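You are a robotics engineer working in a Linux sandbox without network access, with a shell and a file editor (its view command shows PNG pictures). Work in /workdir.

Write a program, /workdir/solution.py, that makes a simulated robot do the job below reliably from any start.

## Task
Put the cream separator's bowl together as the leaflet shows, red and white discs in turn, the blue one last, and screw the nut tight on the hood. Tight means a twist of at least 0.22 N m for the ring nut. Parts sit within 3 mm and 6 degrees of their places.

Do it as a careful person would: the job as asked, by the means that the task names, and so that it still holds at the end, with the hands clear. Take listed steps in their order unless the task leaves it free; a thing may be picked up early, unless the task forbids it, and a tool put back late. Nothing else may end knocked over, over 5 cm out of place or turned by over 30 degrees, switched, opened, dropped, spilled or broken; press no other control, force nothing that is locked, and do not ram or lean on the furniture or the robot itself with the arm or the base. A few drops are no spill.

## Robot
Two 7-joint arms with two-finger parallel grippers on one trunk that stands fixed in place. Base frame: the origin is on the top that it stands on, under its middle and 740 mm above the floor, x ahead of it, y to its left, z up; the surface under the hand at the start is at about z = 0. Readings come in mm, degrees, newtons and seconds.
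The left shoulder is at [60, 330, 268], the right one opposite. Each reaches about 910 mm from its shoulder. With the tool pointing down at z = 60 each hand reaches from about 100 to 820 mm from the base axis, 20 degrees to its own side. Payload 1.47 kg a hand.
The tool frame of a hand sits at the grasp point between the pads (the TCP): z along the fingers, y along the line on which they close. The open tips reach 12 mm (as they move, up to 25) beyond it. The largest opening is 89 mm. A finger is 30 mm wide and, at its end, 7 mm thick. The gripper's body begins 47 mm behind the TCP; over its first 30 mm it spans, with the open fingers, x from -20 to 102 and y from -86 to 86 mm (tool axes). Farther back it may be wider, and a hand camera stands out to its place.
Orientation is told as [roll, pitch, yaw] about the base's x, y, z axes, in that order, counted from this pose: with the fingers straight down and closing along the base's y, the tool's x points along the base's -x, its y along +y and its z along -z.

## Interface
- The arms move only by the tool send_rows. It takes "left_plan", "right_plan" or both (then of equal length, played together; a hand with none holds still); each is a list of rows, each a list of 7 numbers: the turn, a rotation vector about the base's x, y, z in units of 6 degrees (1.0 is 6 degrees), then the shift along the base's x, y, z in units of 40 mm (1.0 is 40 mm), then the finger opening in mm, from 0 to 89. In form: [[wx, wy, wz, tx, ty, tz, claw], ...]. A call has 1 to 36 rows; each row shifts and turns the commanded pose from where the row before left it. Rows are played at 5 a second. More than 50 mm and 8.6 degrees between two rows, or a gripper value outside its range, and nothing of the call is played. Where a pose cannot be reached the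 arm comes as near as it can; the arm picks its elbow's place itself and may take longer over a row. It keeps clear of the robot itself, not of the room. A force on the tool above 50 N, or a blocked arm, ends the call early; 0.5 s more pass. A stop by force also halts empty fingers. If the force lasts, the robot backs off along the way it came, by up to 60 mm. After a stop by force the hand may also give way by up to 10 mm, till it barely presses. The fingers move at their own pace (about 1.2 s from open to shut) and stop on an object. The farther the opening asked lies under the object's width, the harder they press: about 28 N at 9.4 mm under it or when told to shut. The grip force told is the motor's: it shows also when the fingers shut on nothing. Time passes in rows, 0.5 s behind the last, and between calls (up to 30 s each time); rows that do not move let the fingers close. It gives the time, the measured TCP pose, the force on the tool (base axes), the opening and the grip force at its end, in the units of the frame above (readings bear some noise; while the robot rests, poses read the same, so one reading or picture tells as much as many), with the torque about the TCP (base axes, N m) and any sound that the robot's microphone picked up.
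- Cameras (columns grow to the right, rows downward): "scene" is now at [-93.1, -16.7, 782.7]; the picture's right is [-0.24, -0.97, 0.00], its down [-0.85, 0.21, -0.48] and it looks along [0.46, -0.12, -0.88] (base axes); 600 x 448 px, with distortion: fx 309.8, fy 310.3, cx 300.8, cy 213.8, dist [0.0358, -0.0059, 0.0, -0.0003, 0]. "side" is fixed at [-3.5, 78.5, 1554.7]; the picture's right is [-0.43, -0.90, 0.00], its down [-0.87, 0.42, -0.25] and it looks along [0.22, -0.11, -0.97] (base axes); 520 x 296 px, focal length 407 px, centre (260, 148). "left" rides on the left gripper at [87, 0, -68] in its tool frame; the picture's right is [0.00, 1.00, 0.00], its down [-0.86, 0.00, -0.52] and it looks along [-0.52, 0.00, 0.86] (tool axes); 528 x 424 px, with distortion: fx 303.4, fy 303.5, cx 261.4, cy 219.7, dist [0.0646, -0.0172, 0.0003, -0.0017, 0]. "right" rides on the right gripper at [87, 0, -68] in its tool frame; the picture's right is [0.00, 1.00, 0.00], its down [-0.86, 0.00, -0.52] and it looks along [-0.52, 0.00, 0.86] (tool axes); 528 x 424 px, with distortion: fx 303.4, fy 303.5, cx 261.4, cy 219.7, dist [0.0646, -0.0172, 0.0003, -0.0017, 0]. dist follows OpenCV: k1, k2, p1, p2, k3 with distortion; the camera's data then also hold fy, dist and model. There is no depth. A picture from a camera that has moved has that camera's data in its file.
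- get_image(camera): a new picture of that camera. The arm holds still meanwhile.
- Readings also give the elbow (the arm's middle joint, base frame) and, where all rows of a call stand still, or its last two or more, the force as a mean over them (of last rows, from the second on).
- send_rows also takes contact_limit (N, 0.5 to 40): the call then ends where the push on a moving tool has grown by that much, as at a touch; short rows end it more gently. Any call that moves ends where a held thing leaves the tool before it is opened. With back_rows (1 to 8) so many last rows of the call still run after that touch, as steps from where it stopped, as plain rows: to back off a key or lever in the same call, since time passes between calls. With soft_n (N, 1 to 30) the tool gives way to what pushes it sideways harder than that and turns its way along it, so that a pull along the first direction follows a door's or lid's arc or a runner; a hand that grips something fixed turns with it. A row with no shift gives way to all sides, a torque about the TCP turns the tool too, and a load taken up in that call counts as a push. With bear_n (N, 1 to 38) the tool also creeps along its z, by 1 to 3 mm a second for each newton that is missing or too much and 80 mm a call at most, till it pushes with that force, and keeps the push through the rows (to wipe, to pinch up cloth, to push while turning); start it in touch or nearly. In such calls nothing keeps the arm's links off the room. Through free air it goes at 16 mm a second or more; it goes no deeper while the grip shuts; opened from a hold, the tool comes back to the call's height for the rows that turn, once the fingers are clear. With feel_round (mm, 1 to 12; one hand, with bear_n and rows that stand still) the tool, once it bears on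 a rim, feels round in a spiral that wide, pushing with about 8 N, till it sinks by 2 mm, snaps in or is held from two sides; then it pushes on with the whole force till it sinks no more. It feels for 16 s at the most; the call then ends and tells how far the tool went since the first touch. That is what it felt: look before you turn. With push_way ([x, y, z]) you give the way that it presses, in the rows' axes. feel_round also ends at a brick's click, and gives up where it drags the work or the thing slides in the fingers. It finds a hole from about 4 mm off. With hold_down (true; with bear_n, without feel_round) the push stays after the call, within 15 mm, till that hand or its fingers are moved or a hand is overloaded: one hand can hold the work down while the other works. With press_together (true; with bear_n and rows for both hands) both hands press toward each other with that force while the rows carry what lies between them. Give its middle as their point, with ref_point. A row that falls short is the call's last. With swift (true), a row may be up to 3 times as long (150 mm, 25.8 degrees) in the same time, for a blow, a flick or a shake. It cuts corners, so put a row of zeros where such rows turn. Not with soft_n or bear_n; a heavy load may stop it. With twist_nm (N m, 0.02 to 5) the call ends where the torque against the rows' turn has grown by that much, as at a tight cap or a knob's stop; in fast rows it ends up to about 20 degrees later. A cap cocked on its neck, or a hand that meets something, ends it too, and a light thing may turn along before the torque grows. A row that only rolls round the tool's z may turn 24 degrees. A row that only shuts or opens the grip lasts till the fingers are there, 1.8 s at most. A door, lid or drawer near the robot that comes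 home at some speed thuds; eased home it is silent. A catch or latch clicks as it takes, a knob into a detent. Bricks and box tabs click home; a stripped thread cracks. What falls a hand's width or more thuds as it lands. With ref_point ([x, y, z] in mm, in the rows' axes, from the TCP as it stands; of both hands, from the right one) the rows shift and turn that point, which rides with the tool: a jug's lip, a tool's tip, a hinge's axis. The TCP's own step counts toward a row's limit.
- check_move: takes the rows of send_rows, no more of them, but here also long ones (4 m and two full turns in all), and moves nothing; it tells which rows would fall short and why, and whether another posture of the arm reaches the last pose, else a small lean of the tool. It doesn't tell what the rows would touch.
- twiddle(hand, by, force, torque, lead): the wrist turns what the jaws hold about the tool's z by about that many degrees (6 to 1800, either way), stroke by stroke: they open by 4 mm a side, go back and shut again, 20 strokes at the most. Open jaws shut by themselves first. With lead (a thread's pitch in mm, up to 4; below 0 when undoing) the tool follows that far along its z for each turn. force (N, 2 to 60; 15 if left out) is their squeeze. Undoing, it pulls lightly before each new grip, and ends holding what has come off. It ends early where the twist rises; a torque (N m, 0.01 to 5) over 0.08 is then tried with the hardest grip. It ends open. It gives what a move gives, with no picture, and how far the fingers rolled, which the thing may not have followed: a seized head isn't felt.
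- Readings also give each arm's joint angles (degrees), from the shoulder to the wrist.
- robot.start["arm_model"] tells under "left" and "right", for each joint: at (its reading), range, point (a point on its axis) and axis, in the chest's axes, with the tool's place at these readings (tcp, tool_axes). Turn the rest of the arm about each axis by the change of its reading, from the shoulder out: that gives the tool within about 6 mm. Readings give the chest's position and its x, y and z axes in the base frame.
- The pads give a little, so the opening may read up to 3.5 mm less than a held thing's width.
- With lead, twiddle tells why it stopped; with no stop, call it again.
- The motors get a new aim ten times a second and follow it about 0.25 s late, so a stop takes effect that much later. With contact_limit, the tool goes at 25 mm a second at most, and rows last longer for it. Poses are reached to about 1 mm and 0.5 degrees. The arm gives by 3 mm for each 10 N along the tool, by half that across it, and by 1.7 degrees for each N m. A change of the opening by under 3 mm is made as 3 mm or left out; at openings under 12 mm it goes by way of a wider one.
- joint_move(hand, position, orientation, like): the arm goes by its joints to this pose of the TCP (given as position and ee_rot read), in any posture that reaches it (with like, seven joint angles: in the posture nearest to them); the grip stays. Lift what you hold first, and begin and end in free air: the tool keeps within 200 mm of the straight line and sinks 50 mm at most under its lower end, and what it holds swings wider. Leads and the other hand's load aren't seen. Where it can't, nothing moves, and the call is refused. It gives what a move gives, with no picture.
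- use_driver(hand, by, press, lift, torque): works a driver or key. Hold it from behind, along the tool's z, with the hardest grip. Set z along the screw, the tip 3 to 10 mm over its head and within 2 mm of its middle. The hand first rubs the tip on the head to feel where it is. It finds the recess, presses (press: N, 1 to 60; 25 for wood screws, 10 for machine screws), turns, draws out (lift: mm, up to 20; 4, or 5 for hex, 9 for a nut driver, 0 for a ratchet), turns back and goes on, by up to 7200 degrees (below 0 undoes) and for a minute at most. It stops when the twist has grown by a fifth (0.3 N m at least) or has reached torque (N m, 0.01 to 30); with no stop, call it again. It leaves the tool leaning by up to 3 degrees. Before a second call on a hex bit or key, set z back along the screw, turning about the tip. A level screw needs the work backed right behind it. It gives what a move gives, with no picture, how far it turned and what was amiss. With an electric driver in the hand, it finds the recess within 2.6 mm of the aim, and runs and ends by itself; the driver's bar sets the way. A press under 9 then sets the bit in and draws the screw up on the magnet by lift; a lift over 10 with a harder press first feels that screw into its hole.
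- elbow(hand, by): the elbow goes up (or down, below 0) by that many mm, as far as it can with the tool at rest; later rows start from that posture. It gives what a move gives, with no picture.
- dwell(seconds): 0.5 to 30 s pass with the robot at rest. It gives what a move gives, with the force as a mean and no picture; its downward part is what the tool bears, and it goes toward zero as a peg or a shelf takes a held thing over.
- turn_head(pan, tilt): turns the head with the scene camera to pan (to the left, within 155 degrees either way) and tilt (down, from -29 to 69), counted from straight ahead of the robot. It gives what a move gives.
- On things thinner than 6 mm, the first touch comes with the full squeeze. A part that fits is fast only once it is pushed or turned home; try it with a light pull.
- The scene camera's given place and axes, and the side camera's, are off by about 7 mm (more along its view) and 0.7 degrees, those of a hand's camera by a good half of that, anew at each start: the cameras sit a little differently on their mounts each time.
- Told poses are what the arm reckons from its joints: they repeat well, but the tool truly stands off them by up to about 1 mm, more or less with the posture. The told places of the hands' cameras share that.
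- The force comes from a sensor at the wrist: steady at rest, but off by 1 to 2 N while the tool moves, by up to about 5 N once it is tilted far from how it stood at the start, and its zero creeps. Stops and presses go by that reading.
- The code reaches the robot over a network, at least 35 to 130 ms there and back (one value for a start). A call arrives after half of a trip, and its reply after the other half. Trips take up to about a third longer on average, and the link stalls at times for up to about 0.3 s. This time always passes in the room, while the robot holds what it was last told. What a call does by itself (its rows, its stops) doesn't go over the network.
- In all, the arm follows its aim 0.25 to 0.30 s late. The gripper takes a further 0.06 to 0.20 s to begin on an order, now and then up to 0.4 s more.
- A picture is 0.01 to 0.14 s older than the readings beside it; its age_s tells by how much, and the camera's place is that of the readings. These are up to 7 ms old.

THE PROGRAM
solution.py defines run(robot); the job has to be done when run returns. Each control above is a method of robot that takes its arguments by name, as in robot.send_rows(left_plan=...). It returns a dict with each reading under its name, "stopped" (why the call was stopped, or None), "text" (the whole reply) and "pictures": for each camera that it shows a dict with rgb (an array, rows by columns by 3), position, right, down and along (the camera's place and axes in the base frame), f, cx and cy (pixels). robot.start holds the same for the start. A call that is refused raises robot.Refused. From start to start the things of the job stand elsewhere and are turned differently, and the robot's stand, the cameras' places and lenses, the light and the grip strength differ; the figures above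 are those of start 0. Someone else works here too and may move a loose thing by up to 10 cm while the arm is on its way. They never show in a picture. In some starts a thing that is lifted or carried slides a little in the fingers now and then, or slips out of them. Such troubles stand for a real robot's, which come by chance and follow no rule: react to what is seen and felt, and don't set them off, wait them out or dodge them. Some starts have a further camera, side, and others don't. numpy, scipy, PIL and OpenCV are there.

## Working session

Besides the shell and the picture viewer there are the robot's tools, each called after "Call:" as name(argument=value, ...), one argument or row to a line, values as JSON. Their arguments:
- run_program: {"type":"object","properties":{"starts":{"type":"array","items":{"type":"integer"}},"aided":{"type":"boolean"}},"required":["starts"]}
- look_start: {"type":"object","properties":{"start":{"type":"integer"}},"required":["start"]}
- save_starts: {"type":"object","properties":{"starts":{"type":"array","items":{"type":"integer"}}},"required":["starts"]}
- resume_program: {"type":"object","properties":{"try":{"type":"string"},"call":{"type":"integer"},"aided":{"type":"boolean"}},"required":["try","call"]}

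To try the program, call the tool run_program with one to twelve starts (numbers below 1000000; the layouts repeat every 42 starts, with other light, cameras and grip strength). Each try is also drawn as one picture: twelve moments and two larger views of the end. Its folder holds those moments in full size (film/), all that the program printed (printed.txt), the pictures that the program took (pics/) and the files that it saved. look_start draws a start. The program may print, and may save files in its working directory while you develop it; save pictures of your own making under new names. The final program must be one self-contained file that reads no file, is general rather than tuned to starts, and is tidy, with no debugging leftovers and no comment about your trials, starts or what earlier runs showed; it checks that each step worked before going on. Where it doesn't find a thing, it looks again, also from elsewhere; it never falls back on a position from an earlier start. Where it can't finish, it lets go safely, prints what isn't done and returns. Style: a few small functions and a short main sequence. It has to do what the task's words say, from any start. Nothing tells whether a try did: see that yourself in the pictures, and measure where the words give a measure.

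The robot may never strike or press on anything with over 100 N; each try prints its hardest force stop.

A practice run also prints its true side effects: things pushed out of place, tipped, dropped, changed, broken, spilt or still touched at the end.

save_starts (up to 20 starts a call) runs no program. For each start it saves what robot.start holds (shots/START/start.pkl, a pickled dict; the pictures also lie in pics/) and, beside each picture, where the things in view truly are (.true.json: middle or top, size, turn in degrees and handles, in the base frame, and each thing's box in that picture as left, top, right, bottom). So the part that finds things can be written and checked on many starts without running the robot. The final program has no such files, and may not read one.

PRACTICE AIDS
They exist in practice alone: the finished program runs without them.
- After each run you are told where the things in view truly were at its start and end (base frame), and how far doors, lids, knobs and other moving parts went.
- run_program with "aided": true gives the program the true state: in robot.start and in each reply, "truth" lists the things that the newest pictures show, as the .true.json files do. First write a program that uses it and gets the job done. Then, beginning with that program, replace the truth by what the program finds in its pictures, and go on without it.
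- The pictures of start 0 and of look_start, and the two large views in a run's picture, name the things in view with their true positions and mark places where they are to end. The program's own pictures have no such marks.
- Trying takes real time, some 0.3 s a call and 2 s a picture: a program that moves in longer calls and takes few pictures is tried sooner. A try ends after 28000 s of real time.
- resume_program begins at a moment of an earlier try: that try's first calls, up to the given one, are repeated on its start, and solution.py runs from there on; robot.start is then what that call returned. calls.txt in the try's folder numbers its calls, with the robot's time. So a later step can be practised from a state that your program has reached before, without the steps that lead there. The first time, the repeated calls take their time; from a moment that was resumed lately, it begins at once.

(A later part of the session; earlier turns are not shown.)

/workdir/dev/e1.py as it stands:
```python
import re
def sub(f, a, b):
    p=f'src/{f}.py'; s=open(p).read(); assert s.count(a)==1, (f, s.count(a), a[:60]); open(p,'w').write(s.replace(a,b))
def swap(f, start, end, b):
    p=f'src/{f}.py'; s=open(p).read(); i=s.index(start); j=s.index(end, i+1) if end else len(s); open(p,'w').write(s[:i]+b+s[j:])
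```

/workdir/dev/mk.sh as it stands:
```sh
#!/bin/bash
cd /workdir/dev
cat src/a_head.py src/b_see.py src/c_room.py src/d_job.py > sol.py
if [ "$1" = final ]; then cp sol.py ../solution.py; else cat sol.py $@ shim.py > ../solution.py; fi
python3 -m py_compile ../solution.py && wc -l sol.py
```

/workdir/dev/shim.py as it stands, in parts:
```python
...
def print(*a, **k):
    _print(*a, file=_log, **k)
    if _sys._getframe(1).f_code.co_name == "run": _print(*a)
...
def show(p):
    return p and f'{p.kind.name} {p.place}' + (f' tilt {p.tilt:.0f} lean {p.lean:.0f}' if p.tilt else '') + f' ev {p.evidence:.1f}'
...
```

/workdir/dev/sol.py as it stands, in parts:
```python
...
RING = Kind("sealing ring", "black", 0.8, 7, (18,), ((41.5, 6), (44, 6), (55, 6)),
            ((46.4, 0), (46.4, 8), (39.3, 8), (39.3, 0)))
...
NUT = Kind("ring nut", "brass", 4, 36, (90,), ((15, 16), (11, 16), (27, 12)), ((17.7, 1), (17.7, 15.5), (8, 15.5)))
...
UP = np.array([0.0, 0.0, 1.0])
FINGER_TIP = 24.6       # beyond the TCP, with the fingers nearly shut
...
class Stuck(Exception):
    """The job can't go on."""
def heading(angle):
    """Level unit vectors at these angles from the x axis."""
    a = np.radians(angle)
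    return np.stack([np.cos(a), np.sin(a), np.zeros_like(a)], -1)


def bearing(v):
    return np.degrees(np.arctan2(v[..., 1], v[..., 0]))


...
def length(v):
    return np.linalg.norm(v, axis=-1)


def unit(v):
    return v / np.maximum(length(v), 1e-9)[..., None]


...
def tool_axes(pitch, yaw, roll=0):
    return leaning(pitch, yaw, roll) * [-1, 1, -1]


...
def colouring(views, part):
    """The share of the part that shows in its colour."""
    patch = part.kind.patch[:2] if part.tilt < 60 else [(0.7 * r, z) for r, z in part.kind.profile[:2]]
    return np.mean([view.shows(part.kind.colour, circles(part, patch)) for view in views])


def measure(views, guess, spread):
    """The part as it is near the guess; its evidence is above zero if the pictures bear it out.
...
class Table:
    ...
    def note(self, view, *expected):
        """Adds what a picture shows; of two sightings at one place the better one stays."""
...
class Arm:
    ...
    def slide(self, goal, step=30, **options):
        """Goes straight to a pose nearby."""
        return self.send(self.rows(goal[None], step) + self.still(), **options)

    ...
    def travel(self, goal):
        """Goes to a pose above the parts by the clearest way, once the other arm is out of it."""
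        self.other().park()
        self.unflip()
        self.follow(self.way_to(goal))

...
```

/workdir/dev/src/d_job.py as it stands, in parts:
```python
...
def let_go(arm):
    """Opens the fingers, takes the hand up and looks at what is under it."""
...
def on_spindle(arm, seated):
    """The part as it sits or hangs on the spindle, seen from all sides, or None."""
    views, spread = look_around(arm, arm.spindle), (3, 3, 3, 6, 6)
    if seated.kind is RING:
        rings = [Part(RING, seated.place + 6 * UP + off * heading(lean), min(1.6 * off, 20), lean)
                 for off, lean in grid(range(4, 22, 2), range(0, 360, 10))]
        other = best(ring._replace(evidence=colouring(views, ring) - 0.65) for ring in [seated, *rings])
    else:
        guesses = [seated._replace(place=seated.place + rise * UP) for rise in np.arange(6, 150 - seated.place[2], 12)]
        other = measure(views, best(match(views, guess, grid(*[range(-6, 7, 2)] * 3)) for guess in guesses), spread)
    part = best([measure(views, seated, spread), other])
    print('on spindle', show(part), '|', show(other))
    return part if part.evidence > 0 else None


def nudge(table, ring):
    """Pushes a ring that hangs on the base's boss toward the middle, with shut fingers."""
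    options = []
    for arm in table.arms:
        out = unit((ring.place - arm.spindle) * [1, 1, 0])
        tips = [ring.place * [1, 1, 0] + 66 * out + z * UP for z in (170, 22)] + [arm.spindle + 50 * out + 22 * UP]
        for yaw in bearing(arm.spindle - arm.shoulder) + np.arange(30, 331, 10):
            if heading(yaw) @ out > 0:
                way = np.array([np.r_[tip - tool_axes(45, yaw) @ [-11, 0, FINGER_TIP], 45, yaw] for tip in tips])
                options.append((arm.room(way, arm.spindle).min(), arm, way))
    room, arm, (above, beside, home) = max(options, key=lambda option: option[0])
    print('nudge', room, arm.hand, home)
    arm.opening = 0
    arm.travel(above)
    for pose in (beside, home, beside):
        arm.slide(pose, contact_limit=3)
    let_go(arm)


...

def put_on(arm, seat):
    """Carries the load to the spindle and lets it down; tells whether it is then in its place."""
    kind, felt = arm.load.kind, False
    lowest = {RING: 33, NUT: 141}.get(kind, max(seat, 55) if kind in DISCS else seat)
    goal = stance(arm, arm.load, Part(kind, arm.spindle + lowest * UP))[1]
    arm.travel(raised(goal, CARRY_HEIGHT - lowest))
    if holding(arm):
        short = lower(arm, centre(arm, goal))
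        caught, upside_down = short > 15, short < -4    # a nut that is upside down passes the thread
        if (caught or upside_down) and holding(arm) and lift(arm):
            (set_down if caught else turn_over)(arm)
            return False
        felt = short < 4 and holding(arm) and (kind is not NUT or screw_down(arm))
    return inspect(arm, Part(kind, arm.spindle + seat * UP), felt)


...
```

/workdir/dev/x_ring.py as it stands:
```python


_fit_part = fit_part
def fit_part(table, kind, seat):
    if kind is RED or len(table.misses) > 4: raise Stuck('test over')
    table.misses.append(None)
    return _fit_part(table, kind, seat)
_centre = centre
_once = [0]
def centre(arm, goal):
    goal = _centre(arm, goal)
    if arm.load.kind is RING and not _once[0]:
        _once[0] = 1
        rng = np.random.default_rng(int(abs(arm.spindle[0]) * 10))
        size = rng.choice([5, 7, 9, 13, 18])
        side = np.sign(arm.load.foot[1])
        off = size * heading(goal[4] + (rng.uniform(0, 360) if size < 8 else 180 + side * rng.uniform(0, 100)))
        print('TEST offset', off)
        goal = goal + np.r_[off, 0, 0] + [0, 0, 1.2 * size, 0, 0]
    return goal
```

Call:
run_program(
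  starts=[24,26,28,29],
  aided=true,
)

```text
start 24: the program ran to its end; ended at 788 s after 516 calls; force stops 0; side effects: none; picture: runs/025_start24/film.png
truly, at the start (base frame, mm): sealing ring middle [121.0, -102.0, 4.0], turned -123.0 degrees; disc carrier middle [144.0, 181.0, 42.0], turned -164.0 degrees; ribbed disc middle [470.0, 197.0, 13.0], turned 3.0 degrees; smooth disc middle [177.0, -279.0, 13.0], turned -108.0 degrees; ribbed disc middle [351.0, -390.0, 13.0], turned 171.0 degrees; smooth disc middle [259.0, 103.0, 13.0], turned 53.0 degrees; ribbed disc middle [266.0, 353.0, 13.0], turned 77.0 degrees; smooth disc middle [231.0, -399.0, 13.0], turned -171.0 degrees; cream disc middle [408.0, 396.0, 18.0], turned -109.0 degrees; bowl hood middle [379.0, -524.0, 52.0], turned 81.0 degrees; ring nut middle [263.0, -252.0, 8.0], turned -177.0 degrees; separator leaflet middle [495.0, -91.0, 133.0], turned -80.0 degrees
truly, at the end (base frame, mm): sealing ring middle [290.0, -58.0, 30.0], turned -23.0 degrees; disc carrier middle [280.0, -50.0, 86.0], turned -164.0 degrees; ribbed disc middle [470.0, 197.0, 13.0], turned 3.0 degrees; smooth disc middle [177.0, -279.0, 13.0], turned -108.0 degrees; ribbed disc middle [351.0, -390.0, 13.0], turned 171.0 degrees; smooth disc middle [259.0, 103.0, 13.0], turned 53.0 degrees; ribbed disc middle [266.0, 353.0, 13.0], turned 77.0 degrees; smooth disc middle [231.0, -399.0, 13.0], turned -171.0 degrees; cream disc middle [408.0, 396.0, 18.0], turned -109.0 degrees; bowl hood middle [379.0, -524.0, 52.0], turned 81.0 degrees; ring nut middle [263.0, -252.0, 8.0], turned -177.0 degrees
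Not done: test over. Still to go on: disc carrier, red disc, white disc, red disc, white disc, red disc, white disc, blue disc, hood, ring nut.

start 26: the program ran to its end; ended at 945 s after 544 calls; force stops 2, the hardest at 50 N; side effects: none; picture: runs/025_start26/film.png
truly, at the start (base frame, mm): sealing ring middle [296.0, -95.0, 4.0], turned 129.0 degrees; disc carrier middle [374.0, 49.0, 42.0], turned -79.0 degrees; ribbed disc middle [504.0, 139.0, 13.0], turned 15.0 degrees; smooth disc middle [242.0, -402.0, 13.0], turned 132.0 degrees; ribbed disc middle [394.0, -502.0, 13.0], turned -91.0 degrees; smooth disc middle [452.0, -145.0, 13.0], turned 86.0 degrees; ribbed disc middle [385.0, 225.0, 13.0], turned -145.0 degrees; smooth disc middle [346.0, -628.0, 13.0], turned -59.0 degrees; cream disc middle [244.0, 146.0, 18.0], turned -65.0 degrees; bowl hood middle [180.0, -624.0, 52.0], turned 2.0 degrees; ring nut middle [484.0, -250.0, 8.0], turned -86.0 degrees; separator leaflet middle [654.0, -211.0, 133.0], turned -92.0 degrees
truly, at the end (base frame, mm): sealing ring middle [339.0, -211.0, 30.0], turned -156.0 degrees; disc carrier middle [374.0, 49.0, 42.0], turned -79.0 degrees; ribbed disc middle [504.0, 139.0, 13.0], turned 15.0 degrees; smooth disc middle [242.0, -402.0, 13.0], turned 132.0 degrees; ribbed disc middle [394.0, -502.0, 13.0], turned -91.0 degrees; smooth disc middle [452.0, -145.0, 13.0], turned 86.0 degrees; ribbed disc middle [385.0, 225.0, 13.0], turned -145.0 degrees; smooth disc middle [346.0, -628.0, 13.0], turned -59.0 degrees; cream disc middle [244.0, 146.0, 18.0], turned -65.0 degrees; bowl hood middle [180.0, -624.0, 52.0], turned 2.0 degrees; ring nut middle [484.0, -250.0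, 8.0], turned -86.0 degrees
Not done: test over. Still to go on: sealing ring, disc carrier, red disc, white disc, red disc, white disc, red disc, white disc, blue disc, hood, ring nut.

start 28: the program ran to its end; ended at 387 s after 220 calls; force stops 0; side effects: none; picture: runs/025_start28/film.png
truly, at the start (base frame, mm): sealing ring middle [166.0, 16.0, 4.0], turned -117.0 degrees; disc carrier middle [353.0, 56.0, 42.0], turned -169.0 degrees; ribbed disc middle [392.0, 180.0, 13.0], turned -120.0 degrees; smooth disc middle [166.0, -399.0, 13.0], turned 134.0 degrees; ribbed disc middle [238.0, -234.0, 13.0], turned -14.0 degrees; smooth disc middle [597.0, 163.0, 13.0], turned -17.0 degrees; ribbed disc middle [175.0, 153.0, 13.0], turned 11.0 degrees; smooth disc middle [283.0, -557.0, 13.0], turned -114.0 degrees; cream disc middle [521.0, 345.0, 18.0], turned -133.0 degrees; bowl hood middle [413.0, -445.0, 52.0], turned -111.0 degrees; ring nut middle [395.0, -218.0, 8.0], turned 59.0 degrees; separator leaflet middle [616.0, -180.0, 133.0], turned -96.0 degrees
truly, at the end (base frame, mm): sealing ring middle [330.0, -99.0, 24.0], turned -162.0 degrees; disc carrier middle [330.0, -100.0, 76.0], turned 175.0 degrees; ribbed disc middle [392.0, 180.0, 13.0], turned -120.0 degrees; smooth disc middle [166.0, -399.0, 13.0], turned 134.0 degrees; ribbed disc middle [238.0, -234.0, 13.0], turned -14.0 degrees; smooth disc middle [597.0, 163.0, 13.0], turned -17.0 degrees; ribbed disc middle [175.0, 153.0, 13.0], turned 11.0 degrees; smooth disc middle [283.0, -557.0, 13.0], turned -114.0 degrees; cream disc middle [521.0, 345.0, 18.0], turned -133.0 degrees; bowl hood middle [413.0, -445.0, 52.0], turned -111.0 degrees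; ring nut middle [395.0, -218.0, 8.0], turned 59.0 degrees
Not done: test over. Still to go on: red disc, white disc, red disc, white disc, red disc, white disc, blue disc, hood, ring nut.

start 29: the program ran to its end; ended at 889 s after 495 calls; force stops 0; side effects: none; picture: runs/025_start29/film.png
truly, at the start (base frame, mm): sealing ring middle [165.0, 63.0, 4.0], turned -152.0 degrees; disc carrier middle [466.0, 97.0, 42.0], turned 171.0 degrees; ribbed disc middle [297.0, 149.0, 13.0], turned -138.0 degrees; smooth disc middle [258.0, -263.0, 13.0], turned -172.0 degrees; ribbed disc middle [468.0, -365.0, 13.0], turned -105.0 degrees; smooth disc middle [409.0, 303.0, 13.0], turned -129.0 degrees; ribbed disc middle [282.0, 458.0, 13.0], turned 157.0 degrees; smooth disc middle [198.0, -452.0, 13.0], turned -16.0 degrees; cream disc middle [454.0, 414.0, 18.0], turned 15.0 degrees; bowl hood middle [444.0, -139.0, 52.0], turned 164.0 degrees; ring nut middle [342.0, -275.0, 8.0], turned 54.0 degrees; separator leaflet middle [638.0, 54.0, 133.0], turned -94.0 degrees
truly, at the end (base frame, mm): sealing ring middle [338.0, 11.0, 30.0], turned 177.0 degrees; disc carrier middle [466.0, 97.0, 42.0], turned 171.0 degrees; ribbed disc middle [297.0, 149.0, 13.0], turned -138.0 degrees; smooth disc middle [258.0, -263.0, 13.0], turned -172.0 degrees; ribbed disc middle [468.0, -365.0, 13.0], turned -105.0 degrees; smooth disc middle [409.0, 303.0, 13.0], turned -129.0 degrees; ribbed disc middle [282.0, 458.0, 13.0], turned 157.0 degrees; smooth disc middle [198.0, -452.0, 13.0], turned -16.0 degrees; cream disc middle [454.0, 414.0, 18.0], turned 15.0 degrees; bowl hood middle [444.0, -139.0, 52.0], turned 164.0 degrees; ring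 nut middle [342.0, -275.0, 8.0], turned 54.0 degrees
Not done: test over. Still to go on: sealing ring, disc carrier, red disc, white disc, red disc, white disc, red disc, white disc, blue disc, hood, ring nut.
```

```bash
cd /workdir/dev && for s in 24 26 28 29; do echo "== $s"; W=220 ./lg 025_start$s 'TEST|^nudge|nudge>slide|^on spindle|^in hand|let_go>view|^plan|^set down|left the' | sed -E 's/ J \[[^]]*\] E \[[^]]*\]//' | head -32; done
```

```text
== 24
plan sealing ring [111.4 -97.8 0.] ev 3.3 [(6, 'left', 45, -3), (-4, 'right', 45, 318), (-7, 'left', 45, 27)]
in hand [0. 2.5 0.]
TEST offset [12.8 -12.7 0.]
[99] inspect>let_go>view p023 [('sealing ring', [291, -57, 30], 19, 9)]
on spindle sealing ring [289.7 -56.5 26.] tilt 19 lean 330 ev 0.1 | sealing ring [289.7 -56.5 26.] tilt 19 lean 330 ev 0.1
nudge 20.833355970845588 right [320.7 -87.4 47.2 45. 261.8]
[125] inspect>nudge>slide t233 r [343.6 -102. 47.1] [-0.3 45.1 -98.1] F [0.2 0. -0.6] w 0.0 
[126] inspect>nudge>slide t234 r [321. -87.5 47.2] [-0.3 45. -98.6] F [0.1 0. -0.7] w 0.0 
[127] inspect>nudge>slide t236 r [343. -102.9 47.] [0.4 45.1 -98.2] F [-0.1 0. -0.6] w 0.0 
[130] nudge>let_go>view p029 []
on spindle sealing ring [288.5 -58.2 26.] tilt 19 lean 320 ev 0.0 | sealing ring [288.5 -58.2 26.] tilt 19 lean 320 ev 0.0
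plan disc carrier [144.7 181.6 0.] ev 4.2 [(24, 'left', -15, 120), (21, 'left', -27, 120), (17, 'left', 27, 20)]
in hand [0. 0. 0.]
[206] inspect>let_go>view p038 [('sealing ring', [290, -58, 30], 17, 10), ('disc carrier', [280, -50, 86], 1, 43)]
on spindle disc carrier [278.6 -50.1 43.7] ev 7.0 | disc carrier [278.6 -50.1 44.] ev 7.0
plan disc carrier [278.6 -50.1 43.7] ev inf [(28, 'right', 0, 232), (27, 'left', 0, 120), (24, 'right', -15, 232)]
in hand [-0.3 -0.4 0.]
[280] inspect>let_go>view p046 [('sealing ring', [290, -58, 30], 18, 9), ('disc carrier', [280, -50, 86], 1, 43)]
on spindle disc carrier [279.4 -49.9 44.4] ev 6.7 | disc carrier [279.4 -49.9 44.4] ev 6.7
plan disc carrier [279.4 -49.9 44.4] ev inf [(28, 'right', 0, 232), (27, 'left', 0, 120), (24, 'right', -15, 232)]
in hand [0.3 0.4 0.]
[352] inspect>let_go>view p054 [('sealing ring', [289, -58, 31], 16, 11), ('disc carrier', [280, -50, 86], 1, 43)]
on spindle disc carrier [279.6 -49.8 43.] ev 6.7 | disc carrier [279.6 -49.8 43.2] ev 6.5
plan disc carrier [279.6 -49.8 43.] ev inf [(28, 'right', 0, 232), (27, 'left', 0, 120), (24, 'right', -15, 232)]
in hand [-0.3 -0.4 0.]
[423] inspect>let_go>view p062 [('sealing ring', [290, -58, 30], 18, 9), ('disc carrier', [280, -50, 86], 1, 43)]
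on spindle disc carrier [279.5 -50. 44.1] ev 6.9 | disc carrier [279.5 -50. 44.1] ev 6.9
plan disc carrier [279.5 -50. 44.1] ev inf [(28, 'right', 0, 232), (27, 'left', 0, 120), (24, 'right', -15, 232)]
in hand [0. 0. 0.]
[494] inspect>let_go>view p070 [('sealing ring', [290, -58, 30], 17, 10), ('disc carrier', [280, -50, 86], 1, 43)]
on spindle disc carrier [279.4 -49.9 43.3] ev 6.8 | disc carrier [279.4 -49.9 43.7] ev 6.7
== 26
plan sealing ring [294.9 -94.6 0.] ev 6.0 [(6, 'left', 45, 69), (1, 'right', 45, 135), (-2, 'right', 45, 335)]
in hand [-1.3 0.8 0.]
TEST offset [7.2 -5.3 0.]
[100] inspect>let_go>view p023 [('sealing ring', [340, -211, 30], 21, 6)]
on spindle sealing ring [338.8 -210.6 26.] tilt 20 lean 310 ev 0.2 | sealing ring [338.8 -210.6 26.] tilt 20 lean 310 ev 0.2
nudge 36.18112300047463 left [369.6 -232.4 47.2 45. 37.]
[124] inspect>nudge>slide t211 l [389.3 -254.5 46.9] [-0.2 45.3 36.8] F [0.4 0.2 0.8] w 0.0 
[125] inspect>nudge>slide t213 l [369.5 -232.4 47.6] [0.6 45. 37.5] F [0.4 0.5 1.7] w 0.0 
[126] inspect>nudge>slide t214 l [371.9 -235.7 47.2] [0.6 45.1 37.4] F [0.5 0.2 1.6] w 0.0 STOP CONTACT
[129] nudge>let_go>view p029 [('sealing ring', [338, -212, 30], 21, 7)]
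on spindle sealing ring [335.8 -210.3 26.] tilt 19 lean 300 ev 0.2 | sealing ring [335.8 -210.3 26.] tilt 19 lean 300 ev 0.2
nudge 20.522744753762083 right [350.7 -252.3 47.2 45. 245.7]
[154] inspect>nudge>slide t262 r [364.6 -276.6 48.1] [0.1 45.2 -114.] F [-0.4 0. 0.1] w 0.0 
[155] inspect>nudge>slide t264 r [353. -256.3 47.2] [-0.3 45.3 -114.5] F [-0.8 1. 0.5] w 0.0 STOP CONTACT
[156] inspect>nudge>slide t265 r [364.6 -277.1 47.] [-0.4 44.9 -114.5] F [-0.5 0. 0.1] w 0.0 
[159] nudge>let_go>view p035 []
on spindle sealing ring [335.8 -210.3 26.] tilt 19 lean 300 ev 0.2 | sealing ring [335.8 -210.3 26.] tilt 19 lean 300 ev 0.2
nudge 20.522744753762083 right [350.7 -252.3 47.2 45. 245.7]
[189] inspect>nudge>slide t324 r [364.6 -276.5 48.] [0.4 45. -113.9] F [-0.3 0. 0.2] w 0.0 
[190] inspect>nudge>slide t326 r [353.3 -256.2 47.4] [0.4 44.9 -114.] F [-0.8 0.2 2.5] w 0.0 STOP CONTACT
[191] inspect>nudge>slide t328 r [364.5 -277.9 47.1] [-0.2 44.9 -114.5] F [-0.5 0.1 0.1] w 0.0 
[194] nudge>let_go>view p041 []
on spindle sealing ring [338.8 -210.6 26.] tilt 20 lean 310 ev 0.2 | sealing ring [338.8 -210.6 26.] tilt 20 lean 310 ev 0.2
nudge 36.18112300047463 left [369.6 -232.4 47.2 45. 37.]
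[219] inspect>nudge>slide t377 l [388.9 -255.1 47.5] [0.3 45.1 37.] F [0.4 0.3 0.8] w 0.0 
[220] inspect>nudge>slide t379 l [370.9 -233.6 47.4] [-0.4 44.9 36.9] F [0.5 0.3 1.5] w 0.0 STOP CONTACT
[221] inspect>nudge>slide t381 l [389. -254.9 46.5] [-0.4 44.9 36.9] F [0.4 0.5 0.7] w 0.0 
[224] nudge>let_go>view p047 []
plan sealing ring [338.8 -210.6 26.] tilt 20 lean 310 ev inf [(17, 'right', 45, 130), (14, 'right', 45, 130), (-79, 'left', 45, 130)]
[239] pick>let_go>view p049 [('sealing ring', [338, -212, 30], 21, 7)]
[242] inspect>let_go>view p050 [('sealing ring', [338, -212, 30], 21, 7)]
on spindle sealing ring [337. -212.2 26.] tilt 20 lean 300 ev 0.2 | sealing ring [337. -212.2 26.] tilt 20 lean 300 ev 0.2
== 28
plan sealing ring [167.6 22.3 0.] ev 2.4 [(2, 'right', 45, 333), (1, 'left', 45, 49), (-2, 'right', 45, 313)]
in hand [0. -5. 0.]
TEST offset [8.7 2.3 0.]
[93] inspect>let_go>view p023 [('sealing ring', [339, -102, 31], 12, 15)]
on spindle sealing ring [337.6 -102.8 26.] tilt 13 lean 340 ev 0.3 | sealing ring [337.6 -102.8 26.] tilt 13 lean 340 ev 0.3
nudge 39.90268491719223 left [379.4 -111.7 47.2 45. 62.1]
[121] inspect>nudge>slide t216 l [402.1 -121.7 47.5] [0.1 45.1 62.1] F [0.6 -1.2 -0.2] w 0.0 
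[122] inspect>nudge>slide t218 l [387.6 -114.9 47.5] [-0.4 44.9 61.9] F [0.8 -1.3 -0.2] w 0.0 STOP CONTACT
[123] inspect>nudge>slide t219 l [402.4 -122.6 46.6] [0.2 45.1 62.3] F [0.6 -0.9 -0.3] w 0.0 
[126] nudge>let_go>view p029 []
on spindle sealing ring [329.4 -104. 26.] tilt 6 lean 260 ev 0.3 | sealing ring [329.4 -104. 26.] tilt 6 lean 260 ev 0.3
nudge 20.44589516341759 right [319.8 -158.8 47.2 45. 260.4]
[152] inspect>nudge>slide t272 r [316.3 -178.3 47.3] [-0.1 45.1 -99.8] F [0.3 -0.5 -0.5] w 0.0 
[153] inspect>nudge>slide t274 r [318.2 -164.7 47.1] [-0.1 45. -99.8] F [0.5 0. -0.5] w 0.0 STOP CONTACT
[154] inspect>nudge>slide t275 r [315.7 -177.9 47.] [-0.2 45. -99.8] F [0.1 0.1 -0.4] w 0.0 
[157] nudge>let_go>view p035 []
on spindle sealing ring [330.1 -100. 20.] ev 0.2 | sealing ring [330.1 -100. 20.] ev 0.2
plan disc carrier [353.6 55.7 0.] ev 4.4 [(27, 'left', 0, 137), (27, 'right', 0, 233), (23, 'left', -15, 137)]
in hand [-0.5 0.8 0.]
[198] inspect>let_go>view p044 [('sealing ring', [330, -99, 24], 0, 20), ('disc carrier', [330, -100, 76], 0, 34)]
on spindle disc carrier [330.1 -99.7 34.8] ev 4.3 | disc carrier [330.1 -99.7 34.8] ev 4.3
== 29
plan sealing ring [156.4 76.5 0.] ev 3.2 [(7, 'right', 45, 347), (1, 'right', 45, 327), (-2, 'left', 45, 41)]
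in hand [2. -2.3 0.]
TEST offset [3.2 8.4 0.]
[92] inspect>let_go>view p023 [('sealing ring', [340, 8, 30], 18, 7)]
on spindle sealing ring [339.6 6.7 26.] tilt 19 lean 40 ev 0.3 | sealing ring [339.6 6.7 26.] tilt 19 lean 40 ev 0.3
nudge 12.355343542918746 right [363.8 39.4 47.2 45. 120.6]
[115] inspect>nudge>slide t209 r [385.5 57.5 47.3] [-0.2 45.2 120.3] F [0. 0.3 -1.8] w 0.0 
[116] inspect>nudge>slide t211 r [373.3 47.4 46.3] [-0.1 45.3 120.4] F [0.2 0.6 -1.7] w 0.0 STOP CONTACT
[117] inspect>nudge>slide t212 r [385.5 57.6 47.7] [0. 44.6 120.5] F [-0.2 0.2 -1.9] w 0.0 
[120] nudge>let_go>view p029 []
on spindle sealing ring [338.1 8.1 26.] tilt 19 lean 50 ev 0.3 | sealing ring [338.1 8.1 26.] tilt 19 lean 50 ev 0.3
nudge 28.05375285296884 right [356.3 44.6 47.2 45. 130.6]
[140] inspect>nudge>slide t253 r [373.8 65.8 47.8] [-0.1 45. 130.6] F [-0.3 0.2 -2.1] w 0.0 
[141] inspect>nudge>slide t255 r [358.6 48.1 48.] [-0.1 45. 130.7] F [0. 0.1 -1.9] w 0.0 STOP CONTACT
[142] inspect>nudge>slide t257 r [374.2 66.2 47.2] [-0.1 45. 130.7] F [-0.3 -0.1 -1.8] w 0.0 
[145] nudge>let_go>view p035 []
on spindle sealing ring [338.1 8.1 26.] tilt 19 lean 50 ev 0.3 | sealing ring [338.1 8.1 26.] tilt 19 lean 50 ev 0.3
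nudge 28.05375285296884 right [356.3 44.6 47.2 45. 130.6]
[166] inspect>nudge>slide t299 r [373.7 65.5 48.1] [0. 45.1 130.6] F [-0.2 -0.1 -1.9] w 0.0 
[167] inspect>nudge>slide t301 r [358. 45.6 47.6] [0.1 45.1 130.7] F [-0.2 0.1 -2.1] w 0.0 STOP CONTACT
[168] inspect>nudge>slide t303 r [373.9 65.9 46.8] [0. 45.1 130.6] F [-0.3 -0.1 -2.] w 0.0 
[171] nudge>let_go>view p041 []
on spindle sealing ring [338.1 8.1 26.] tilt 19 lean 50 ev 0.2 | sealing ring [338.1 8.1 26.] tilt 19 lean 50 ev 0.2
nudge 28.05375285296884 right [356.3 44.6 47.2 45. 130.6]
[194] inspect>nudge>slide t348 r [373.5 65.5 46.5] [0.1 44.7 130.9] F [-0.2 -0.1 -2.2] w 0.0 
[195] inspect>nudge>slide t350 r [356.7 44.3 48.] [-0.4 45. 130.4] F [0.3 -0.2 -1.3] w 0.0 
[196] inspect>nudge>slide t351 r [357.8 46.9 47.] [-0.4 45. 130.5] F [-0.1 0.1 -2.1] w 0.0 STOP CONTACT
[199] nudge>let_go>view p047 [('sealing ring', [338, 12, 30], 21, 3)]
plan sealing ring [338.1 8.1 26.] tilt 19 lean 50 ev inf [(15, 'left', 45, 230), (7, 'left', 45, 230)]
[217] pick>let_go>view p049 [('sealing ring', [338, 12, 30], 21, 3)]
[220] inspect>let_go>view p050 []
on spindle sealing ring [338.1 8.1 26.] tilt 19 lean 50 ev 0.3 | sealing ring [338.1 8.1 26.] tilt 19 lean 50 ev 0.3
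```

```bash
cd /workdir/dev && cat > ed.py <<'EOF'
from e1 import *
swap('d_job','def nudge(','def put_on(','''def nudge(table, ring, off):
    """Pushes a ring that hangs off the middle toward its seat, with shut fingers.

    It is pushed at its low side; where that hangs beside the flange, the high side is stroked down instead.
    """
    hooked, options = length(off) > 11, []
    out, path = (-unit(off), ((27, 53), (38, 36))) if hooked else (unit(off), ((76, 22), (50, 22)))
    for arm in table.arms:
        tips = [arm.spindle + radius * out + z * UP for radius, z in ((path[0][0], 170), *path, (76, 60))]
        for yaw in bearing(arm.spindle - arm.shoulder) + np.arange(30, 331, 10):
            if 0 < heading(yaw) @ out < (0.6 if hooked else 1):
                way = np.array([np.r_[tip - tool_axes(45, yaw) @ [-11, 0, FINGER_TIP], 45, yaw] for tip in tips])
                options.append((arm.room(way, arm.spindle).min(), arm, way))
    room, arm, way = max(options, key=lambda option: option[0])
    print('nudge', room, arm.hand, hooked, way[2])
    if room > 0:
        arm.opening = 0
        arm.travel(way[0])
        for pose in way[1:]:
            arm.slide(pose, contact_limit=6)
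        let_go(arm)


def inspect(arm, seated, felt):
    """Lets go and tells whether the part is in its place; one that isn't is noted where it is."""
    view = let_go(arm)
    print('rests', felt, show(measure([view], seated, (1, 1, 2, 1, 1))))
    if felt and seated.kind is not RING and measure([view], seated, (1, 1, 2, 1, 1)).evidence > 0.5:
        return True
    arm.table.note(view)
    for _ in range(8):
        part = on_spindle(arm, seated)
        if not part:
            return felt
        if part.place[2] < seated.place[2] + 3 and part.tilt < 12 and (felt or part.kind is not NUT):
            return True
        if part.kind is not RING:
            arm.table.parts.append(part._replace(evidence=np.inf, tilt=0 if part.kind is NUT else part.tilt))
            return False
        nudge(arm.table, (part.place - seated.place) * [1, 1, 0])
    raise Stuck("the sealing ring hangs beside its seat")


''')
sub('d_job','def nudge(table, ring, off):','def nudge(table, off):')
sub('d_job','colouring(views, ring) - 0.65','colouring(views, ring) - 0.55')
EOF
python3 ed.py && ./mk.sh x_ring.py
```

```text
1034 sol.py
```

Call:
run_program(
  starts=[24,26,29],
  aided=true,
)

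```text
start 24: the program ran to its end; ended at 663 s after 356 calls; force stops 0; side effects: none; picture: runs/026_start24/film.png
truly, at the start (base frame, mm): sealing ring middle [121.0, -102.0, 4.0], turned -123.0 degrees; disc carrier middle [144.0, 181.0, 42.0], turned -164.0 degrees; ribbed disc middle [470.0, 197.0, 13.0], turned 3.0 degrees; smooth disc middle [177.0, -279.0, 13.0], turned -108.0 degrees; ribbed disc middle [351.0, -390.0, 13.0], turned 171.0 degrees; smooth disc middle [259.0, 103.0, 13.0], turned 53.0 degrees; ribbed disc middle [266.0, 353.0, 13.0], turned 77.0 degrees; smooth disc middle [231.0, -399.0, 13.0], turned -171.0 degrees; cream disc middle [408.0, 396.0, 18.0], turned -109.0 degrees; bowl hood middle [379.0, -524.0, 52.0], turned 81.0 degrees; ring nut middle [263.0, -252.0, 8.0], turned -177.0 degrees; separator leaflet middle [495.0, -91.0, 133.0], turned -80.0 degrees
truly, at the end (base frame, mm): sealing ring middle [281.0, -50.0, 24.0], turned -76.0 degrees; disc carrier middle [280.0, -50.0, 76.0], turned -165.0 degrees; ribbed disc middle [470.0, 197.0, 13.0], turned 3.0 degrees; smooth disc middle [177.0, -279.0, 13.0], turned -108.0 degrees; ribbed disc middle [351.0, -390.0, 13.0], turned 171.0 degrees; smooth disc middle [259.0, 103.0, 13.0], turned 53.0 degrees; ribbed disc middle [266.0, 353.0, 13.0], turned 77.0 degrees; smooth disc middle [231.0, -399.0, 13.0], turned -171.0 degrees; cream disc middle [408.0, 396.0, 18.0], turned -109.0 degrees; bowl hood middle [379.0, -524.0, 52.0], turned 81.0 degrees; ring nut middle [263.0, -252.0, 8.0], turned -177.0 degrees
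Not done: test over. Still to go on: red disc, white disc, red disc, white disc, red disc, white disc, blue disc, hood, ring nut.

start 26: the program ran to its end; ended at 280 s after 166 calls; force stops 0; side effects: none; picture: runs/026_start26/film.png
truly, at the start (base frame, mm): sealing ring middle [296.0, -95.0, 4.0], turned 129.0 degrees; disc carrier middle [374.0, 49.0, 42.0], turned -79.0 degrees; ribbed disc middle [504.0, 139.0, 13.0], turned 15.0 degrees; smooth disc middle [242.0, -402.0, 13.0], turned 132.0 degrees; ribbed disc middle [394.0, -502.0, 13.0], turned -91.0 degrees; smooth disc middle [452.0, -145.0, 13.0], turned 86.0 degrees; ribbed disc middle [385.0, 225.0, 13.0], turned -145.0 degrees; smooth disc middle [346.0, -628.0, 13.0], turned -59.0 degrees; cream disc middle [244.0, 146.0, 18.0], turned -65.0 degrees; bowl hood middle [180.0, -624.0, 52.0], turned 2.0 degrees; ring nut middle [484.0, -250.0, 8.0], turned -86.0 degrees; separator leaflet middle [654.0, -211.0, 133.0], turned -92.0 degrees
truly, at the end (base frame, mm): sealing ring middle [330.0, -200.0, 24.0], turned -160.0 degrees; disc carrier middle [330.0, -200.0, 76.0], turned -100.0 degrees; ribbed disc middle [504.0, 139.0, 13.0], turned 15.0 degrees; smooth disc middle [242.0, -402.0, 13.0], turned 132.0 degrees; ribbed disc middle [394.0, -502.0, 13.0], turned -91.0 degrees; smooth disc middle [452.0, -145.0, 13.0], turned 86.0 degrees; ribbed disc middle [385.0, 225.0, 13.0], turned -145.0 degrees; smooth disc middle [346.0, -628.0, 13.0], turned -59.0 degrees; cream disc middle [244.0, 146.0, 18.0], turned -65.0 degrees; bowl hood middle [180.0, -624.0, 52.0], turned 2.0 degrees; ring nut middle [484.0, -250.0, 8.0], turned -86.0 degrees
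Not done: test over. Still to go on: red disc, white disc, red disc, white disc, red disc, white disc, blue disc, hood, ring nut.

start 29: the program ran to its end; ended at 276 s after 156 calls; force stops 0; side effects: none; picture: runs/026_start29/film.png
truly, at the start (base frame, mm): sealing ring middle [165.0, 63.0, 4.0], turned -152.0 degrees; disc carrier middle [466.0, 97.0, 42.0], turned 171.0 degrees; ribbed disc middle [297.0, 149.0, 13.0], turned -138.0 degrees; smooth disc middle [258.0, -263.0, 13.0], turned -172.0 degrees; ribbed disc middle [468.0, -365.0, 13.0], turned -105.0 degrees; smooth disc middle [409.0, 303.0, 13.0], turned -129.0 degrees; ribbed disc middle [282.0, 458.0, 13.0], turned 157.0 degrees; smooth disc middle [198.0, -452.0, 13.0], turned -16.0 degrees; cream disc middle [454.0, 414.0, 18.0], turned 15.0 degrees; bowl hood middle [444.0, -139.0, 52.0], turned 164.0 degrees; ring nut middle [342.0, -275.0, 8.0], turned 54.0 degrees; separator leaflet middle [638.0, 54.0, 133.0], turned -94.0 degrees
truly, at the end (base frame, mm): sealing ring middle [330.0, 0.0, 24.0], turned -178.0 degrees; disc carrier middle [330.0, 0.0, 76.0], turned 150.0 degrees; ribbed disc middle [297.0, 149.0, 13.0], turned -138.0 degrees; smooth disc middle [258.0, -263.0, 13.0], turned -172.0 degrees; ribbed disc middle [468.0, -365.0, 13.0], turned -105.0 degrees; smooth disc middle [409.0, 303.0, 13.0], turned -129.0 degrees; ribbed disc middle [282.0, 458.0, 13.0], turned 157.0 degrees; smooth disc middle [198.0, -452.0, 13.0], turned -16.0 degrees; cream disc middle [454.0, 414.0, 18.0], turned 15.0 degrees; bowl hood middle [444.0, -139.0, 52.0], turned 164.0 degrees; ring nut middle [342.0, -275.0, 8.0], turned 54.0 degrees
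Not done: test over. Still to go on: red disc, white disc, red disc, white disc, red disc, white disc, blue disc, hood, ring nut.
```

```bash
cd /workdir/dev && for s in 24 26 29; do echo "== $s"; W=130 ./lg 026_start$s 'TEST|^nudge|nudge>slide.*STOP|^on spindle|^in hand|let_go>view|^set down|left the' | sed -E 's/ J \[[^]]*\] E \[[^]]*\]//; s/ \| .*//' | head -24; done
```

```text
== 24
[89] pick>let_go>view p022 []
in hand [2.4 6.6 0.]
TEST offset [-8.8 -1.7 0.]
[105] inspect>let_go>view p026 [('sealing ring', [268, -51, 31], 15, 12)]
on spindle sealing ring [269.5 -50.4 26.] tilt 16 lean 180 ev 0.4
nudge 16.034837431164476 right False [222.1 -55.5 47.2 45. 211.8]
[133] inspect>nudge>slide t246 r [213.6 -55.4 46.4] [0. 44.7 -148.2] F [-0.5 -0.5 -0.6] w 0.0 J [99 -11 -30 170 -121 36 152] E [88
[137] nudge>let_go>view p032 []
on spindle sealing ring [267.6 -52.5 26.] tilt 19 lean 190 ev 0.4
nudge 12.343335793619275 right True [319.6 -53.2 61.2 45. 281.8]
[170] inspect>nudge>slide t314 r [314.6 -53.9 70.7] [-0.2 45. -78.4] F [2.2 0.1 0.8] w 0.0 J [106 0 -76 154 80 43 -142] E [105 -30
[174] nudge>let_go>view p038 []
on spindle sealing ring [271.5 -50.4 26.] tilt 13 lean 180 ev 0.4
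nudge 16.034837431164476 right False [222.1 -55.5 47.2 45. 211.8]
[205] inspect>nudge>slide t382 r [212.8 -55.8 47.3] [-0.1 44.9 -148.7] F [0.1 0.1 -0.8] w 0.0 J [95 -11 -25 170 -120 35 152] E [83
[209] nudge>let_go>view p044 []
on spindle sealing ring [271.5 -50.4 26.] tilt 13 lean 180 ev 0.4
nudge 16.034837431164476 right False [222.1 -55.5 47.2 45. 211.8]
[243] inspect>nudge>slide t456 r [214.7 -55.8 47.5] [0. 45.3 -148.3] F [0.6 0.3 -0.8] w 0.0 J [96 -11 -27 170 -121 36 152] E [85 -
[247] nudge>let_go>view p050 []
on spindle sealing ring [275.5 -50.4 26.] tilt 6 lean 180 ev 0.3
nudge 16.034837431164476 right False [222.1 -55.5 47.2 45. 211.8]
[280] inspect>nudge>slide t528 r [220.9 -56.3 47.8] [0. 45.1 -148.2] F [0.2 0.1 0.] w 0.0 J [97 -11 -30 170 -123 35 152] E [88 -34
[284] nudge>let_go>view p056 []
== 26
in hand [-0.8 0.5 0.]
TEST offset [6.9 -1.1 0.]
[101] inspect>let_go>view p023 [('sealing ring', [330, -200, 24], 0, 20)]
on spindle sealing ring [329.9 -199.9 21.1] ev 3.3
in hand [0. 0. 0.]
[143] inspect>let_go>view p032 [('sealing ring', [330, -200, 24], 0, 20), ('disc carrier', [330, -200, 76], 0, 34)]
on spindle disc carrier [329.9 -200.3 34.5] ev 3.5
== 29
in hand [1.6 -1.9 0.]
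TEST offset [1.4 -6.9 0.]
[92] inspect>let_go>view p023 [('sealing ring', [330, 0, 24], 0, 20)]
on spindle sealing ring [330.4 -1. 21.5] ev 1.9
in hand [-0.3 0.4 0.]
[134] inspect>let_go>view p032 [('sealing ring', [330, 0, 24], 0, 20), ('disc carrier', [330, 0, 76], 0, 34)]
on spindle disc carrier [330.3 -0.5 34.5] ev 4.3
```

```bash
cd /workdir/dev && W=200 ./lg 026_start24 | sed -n '/^plan sealing/,$p' | sed -E 's/ E \[[^]]*\]//' | sed -n 8,17p; sed -i 's/rng.choice(\[5, 7, 9, 13, 18\])/13/' x_ring.py; python3 - <<'EOF'
from e1 import *
sub('d_job','''            arm.slide(pose, contact_limit=6)
        let_go''','''            arm.slide(pose, contact_limit=10)
        let_go''')
EOF
./mk.sh x_ring.py
```

```text
[83] pick>travel>follow t148 l [163.2 -144.2 200.2] [0.2 44.8 -3.] F [0.3 -1.1 0.7] w 88.8 J [57 22 4 99 35 87 -133] 
[84] pick>look_closely>view p020 [('sealing ring', [121, -102, 4], 0, 0)]
seen sealing ring [119.3 -102. 0.] ev 4.0
[85] pick>grip>slide t155 l [171.9 -147.1 73.9] [0.1 44.7 -3.] F [0. -1.1 0.7] w 15.6 J [58 34 4 102 36 75 -141] 
[86] pick>grip>view p021 []
last look sealing ring [116.6 -105.6 0.] ev -inf
[87] pick>let_go>slide t157 l [172.6 -147.3 219.6] [0.1 44.7 -3.] F [-0.3 -1.2 0.2] w 15.6 J [55 22 6 96 34 90 -131] 
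[88] pick>let_go>set_fingers t159 l [172.6 -147.3 219.4] [0.1 44.7 -3.] F [-0.1 -1.3 0.3] w 88.8 J [55 22 6 96 34 90 -131] 
[89] pick>let_go>view p022 []
plan sealing ring [163.9 -49. 0.] ev 4.2 [(-4, 'left', 45, 35), (-5, 'right', 45, 310), (-10, 'right', 45, 190)]
1034 sol.py
```

Call:
run_program(
  starts=[26,27,29],
  aided=true,
)

```text
start 26: the program ran to its end; ended at 708 s after 414 calls; force stops 1, the hardest at 50 N; side effects: none; picture: runs/027_start26/film.png
truly, at the start (base frame, mm): sealing ring middle [296.0, -95.0, 4.0], turned 129.0 degrees; disc carrier middle [374.0, 49.0, 42.0], turned -79.0 degrees; ribbed disc middle [504.0, 139.0, 13.0], turned 15.0 degrees; smooth disc middle [242.0, -402.0, 13.0], turned 132.0 degrees; ribbed disc middle [394.0, -502.0, 13.0], turned -91.0 degrees; smooth disc middle [452.0, -145.0, 13.0], turned 86.0 degrees; ribbed disc middle [385.0, 225.0, 13.0], turned -145.0 degrees; smooth disc middle [346.0, -628.0, 13.0], turned -59.0 degrees; cream disc middle [244.0, 146.0, 18.0], turned -65.0 degrees; bowl hood middle [180.0, -624.0, 52.0], turned 2.0 degrees; ring nut middle [484.0, -250.0, 8.0], turned -86.0 degrees; separator leaflet middle [654.0, -211.0, 133.0], turned -92.0 degrees
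truly, at the end (base frame, mm): sealing ring middle [331.0, -200.0, 24.0], turned 135.0 degrees; disc carrier middle [330.0, -200.0, 76.0], turned -100.0 degrees; ribbed disc middle [504.0, 139.0, 13.0], turned 15.0 degrees; smooth disc middle [242.0, -402.0, 13.0], turned 132.0 degrees; ribbed disc middle [394.0, -502.0, 13.0], turned -91.0 degrees; smooth disc middle [452.0, -145.0, 13.0], turned 86.0 degrees; ribbed disc middle [385.0, 225.0, 13.0], turned -145.0 degrees; smooth disc middle [346.0, -628.0, 13.0], turned -59.0 degrees; cream disc middle [244.0, 146.0, 18.0], turned -65.0 degrees; bowl hood middle [180.0, -624.0, 52.0], turned 2.0 degrees; ring nut middle [484.0, -250.0, 8.0], turned -86.0 degrees
Not done: test over. Still to go on: red disc, white disc, red disc, white disc, red disc, white disc, blue disc, hood, ring nut.

start 27: the program ran to its end; ended at 311 s after 183 calls; force stops 0; side effects: none; picture: runs/027_start27/film.png
truly, at the start (base frame, mm): sealing ring middle [271.0, -47.0, 4.0], turned 43.0 degrees; disc carrier middle [458.0, -171.0, 42.0], turned -30.0 degrees; ribbed disc middle [289.0, 115.0, 13.0], turned -6.0 degrees; smooth disc middle [424.0, -517.0, 13.0], turned -88.0 degrees; ribbed disc middle [111.0, -186.0, 13.0], turned -123.0 degrees; smooth disc middle [403.0, 29.0, 13.0], turned -135.0 degrees; ribbed disc middle [348.0, 282.0, 13.0], turned -164.0 degrees; smooth disc middle [281.0, -453.0, 13.0], turned 9.0 degrees; cream disc middle [528.0, 202.0, 18.0], turned 89.0 degrees; bowl hood middle [419.0, -300.0, 52.0], turned -28.0 degrees; ring nut middle [311.0, -292.0, 8.0], turned 42.0 degrees; separator leaflet middle [659.0, -180.0, 133.0], turned -91.0 degrees
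truly, at the end (base frame, mm): sealing ring middle [329.0, -150.0, 24.0], turned 59.0 degrees; disc carrier middle [330.0, -150.0, 76.0], turned -68.0 degrees; ribbed disc middle [289.0, 115.0, 13.0], turned -6.0 degrees; smooth disc middle [424.0, -517.0, 13.0], turned -88.0 degrees; ribbed disc middle [111.0, -186.0, 13.0], turned -123.0 degrees; smooth disc middle [403.0, 29.0, 13.0], turned -135.0 degrees; ribbed disc middle [348.0, 282.0, 13.0], turned -164.0 degrees; smooth disc middle [281.0, -453.0, 13.0], turned 9.0 degrees; cream disc middle [528.0, 202.0, 18.0], turned 89.0 degrees; bowl hood middle [419.0, -300.0, 52.0], turned -28.0 degrees; ring nut middle [311.0, -292.0, 8.0], turned 42.0 degrees
Not done: test over. Still to go on: red disc, white disc, red disc, white disc, red disc, white disc, blue disc, hood, ring nut.

start 29: the program ran to its end; ended at 334 s after 186 calls; force stops 0; side effects: none; picture: runs/027_start29/film.png
truly, at the start (base frame, mm): sealing ring middle [165.0, 63.0, 4.0], turned -152.0 degrees; disc carrier middle [466.0, 97.0, 42.0], turned 171.0 degrees; ribbed disc middle [297.0, 149.0, 13.0], turned -138.0 degrees; smooth disc middle [258.0, -263.0, 13.0], turned -172.0 degrees; ribbed disc middle [468.0, -365.0, 13.0], turned -105.0 degrees; smooth disc middle [409.0, 303.0, 13.0], turned -129.0 degrees; ribbed disc middle [282.0, 458.0, 13.0], turned 157.0 degrees; smooth disc middle [198.0, -452.0, 13.0], turned -16.0 degrees; cream disc middle [454.0, 414.0, 18.0], turned 15.0 degrees; bowl hood middle [444.0, -139.0, 52.0], turned 164.0 degrees; ring nut middle [342.0, -275.0, 8.0], turned 54.0 degrees; separator leaflet middle [638.0, 54.0, 133.0], turned -94.0 degrees
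truly, at the end (base frame, mm): sealing ring middle [329.0, 0.0, 24.0], turned 173.0 degrees; disc carrier middle [330.0, 0.0, 76.0], turned 179.0 degrees; ribbed disc middle [297.0, 149.0, 13.0], turned -138.0 degrees; smooth disc middle [258.0, -263.0, 13.0], turned -172.0 degrees; ribbed disc middle [468.0, -365.0, 13.0], turned -105.0 degrees; smooth disc middle [409.0, 303.0, 13.0], turned -129.0 degrees; ribbed disc middle [282.0, 458.0, 13.0], turned 157.0 degrees; smooth disc middle [198.0, -452.0, 13.0], turned -16.0 degrees; cream disc middle [454.0, 414.0, 18.0], turned 15.0 degrees; bowl hood middle [444.0, -139.0, 52.0], turned 164.0 degrees; ring nut middle [342.0, -275.0, 8.0], turned 54.0 degrees
Not done: test over. Still to go on: red disc, white disc, red disc, white disc, red disc, white disc, blue disc, hood, ring nut.
```

```bash
cd /workdir/dev && for s in 26 27 29; do echo "== $s"; W=130 ./lg 027_start$s 'TEST|^nudge|^on spindle|inspect>let_go>view|^set down|left the' | sed -E 's/ J \[[^]]*\] E \[[^]]*\]//; s/ \| .*//' | head -24; done
```

```text
== 26
TEST offset [9.8 -8.5 0.]
[97] inspect>let_go>view p023 [('sealing ring', [339, -209, 30], 18, 13)]
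on spindle sealing ring [337.5 -209.1 26.] tilt 19 lean 310 ev 0.4
nudge 42.87122469238378 left True [309.1 -161.9 61.2 45. 67.]
on spindle sealing ring [324.1 -197.8 26.] tilt 10 lean 160 ev 0.4
nudge 36.121450505928635 left False [285. -173.4 47.2 45. 77.]
on spindle sealing ring [329.8 -200. 23.6] ev 1.5
nudge 19.99844627847753 right False [336.6 -257.5 47.2 45. 245.7]
on spindle sealing ring [329.7 -199.8 23.2] ev 1.1
nudge 36.71706726410409 left False [309.1 -149.1 47.2 45. 57.]
on spindle sealing ring [329.7 -200. 24.2] ev 1.0
nudge 18.146169798085936 right False [314.9 -257.5 47.2 45. 255.7]
on spindle sealing ring [329.9 -200. 23.6] ev 0.4
nudge 30.664608843294985 left False [377.2 -224.5 47.2 45. 37.]
on spindle sealing ring [329.7 -199.9 23.] ev 2.7
nudge 24.847318183728788 left False [273.4 -207.7 47.2 45. 147.]
on spindle sealing ring [329.9 -200.1 22.8] ev 0.8
[390] inspect>let_go>view p088 [('sealing ring', [331, -200, 24], 0, 20), ('disc carrier', [330, -200, 76], 0, 34)]
on spindle disc carrier [329.7 -200. 35.] ev 3.3
== 27
TEST offset [10.8 -7.2 0.]
[96] inspect>let_go>view p023 [('sealing ring', [334, -151, 31], 9, 17)]
on spindle sealing ring [333.6 -150.2 26.] tilt 6 lean 0 ev 0.4
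nudge 0.6695493183501924 left False [379.7 -140.6 47.2 45. 89.3]
on spindle sealing ring [329.6 -150.2 20.] ev 0.3
[161] inspect>let_go>view p038 [('sealing ring', [329, -150, 24], 0, 20), ('disc carrier', [330, -150, 76], 0, 34)]
on spindle disc carrier [330.1 -149.5 33.9] ev 3.2
== 29
TEST offset [7. 10.9 0.]
[92] inspect>let_go>view p023 [('sealing ring', [339, 5, 31], 14, 11)]
on spindle sealing ring [337.4 3. 26.] tilt 13 lean 30 ev 0.3
nudge 16.513097221992524 right False [378.7 15.7 47.2 45. 300.6]
on spindle sealing ring [330.3 -1. 21.6] ev 1.7
[164] inspect>let_go>view p039 [('sealing ring', [329, 0, 24], 0, 20), ('disc carrier', [330, 0, 76], 0, 34)]
on spindle disc carrier [330.6 -0.5 34.1] ev 4.6
```

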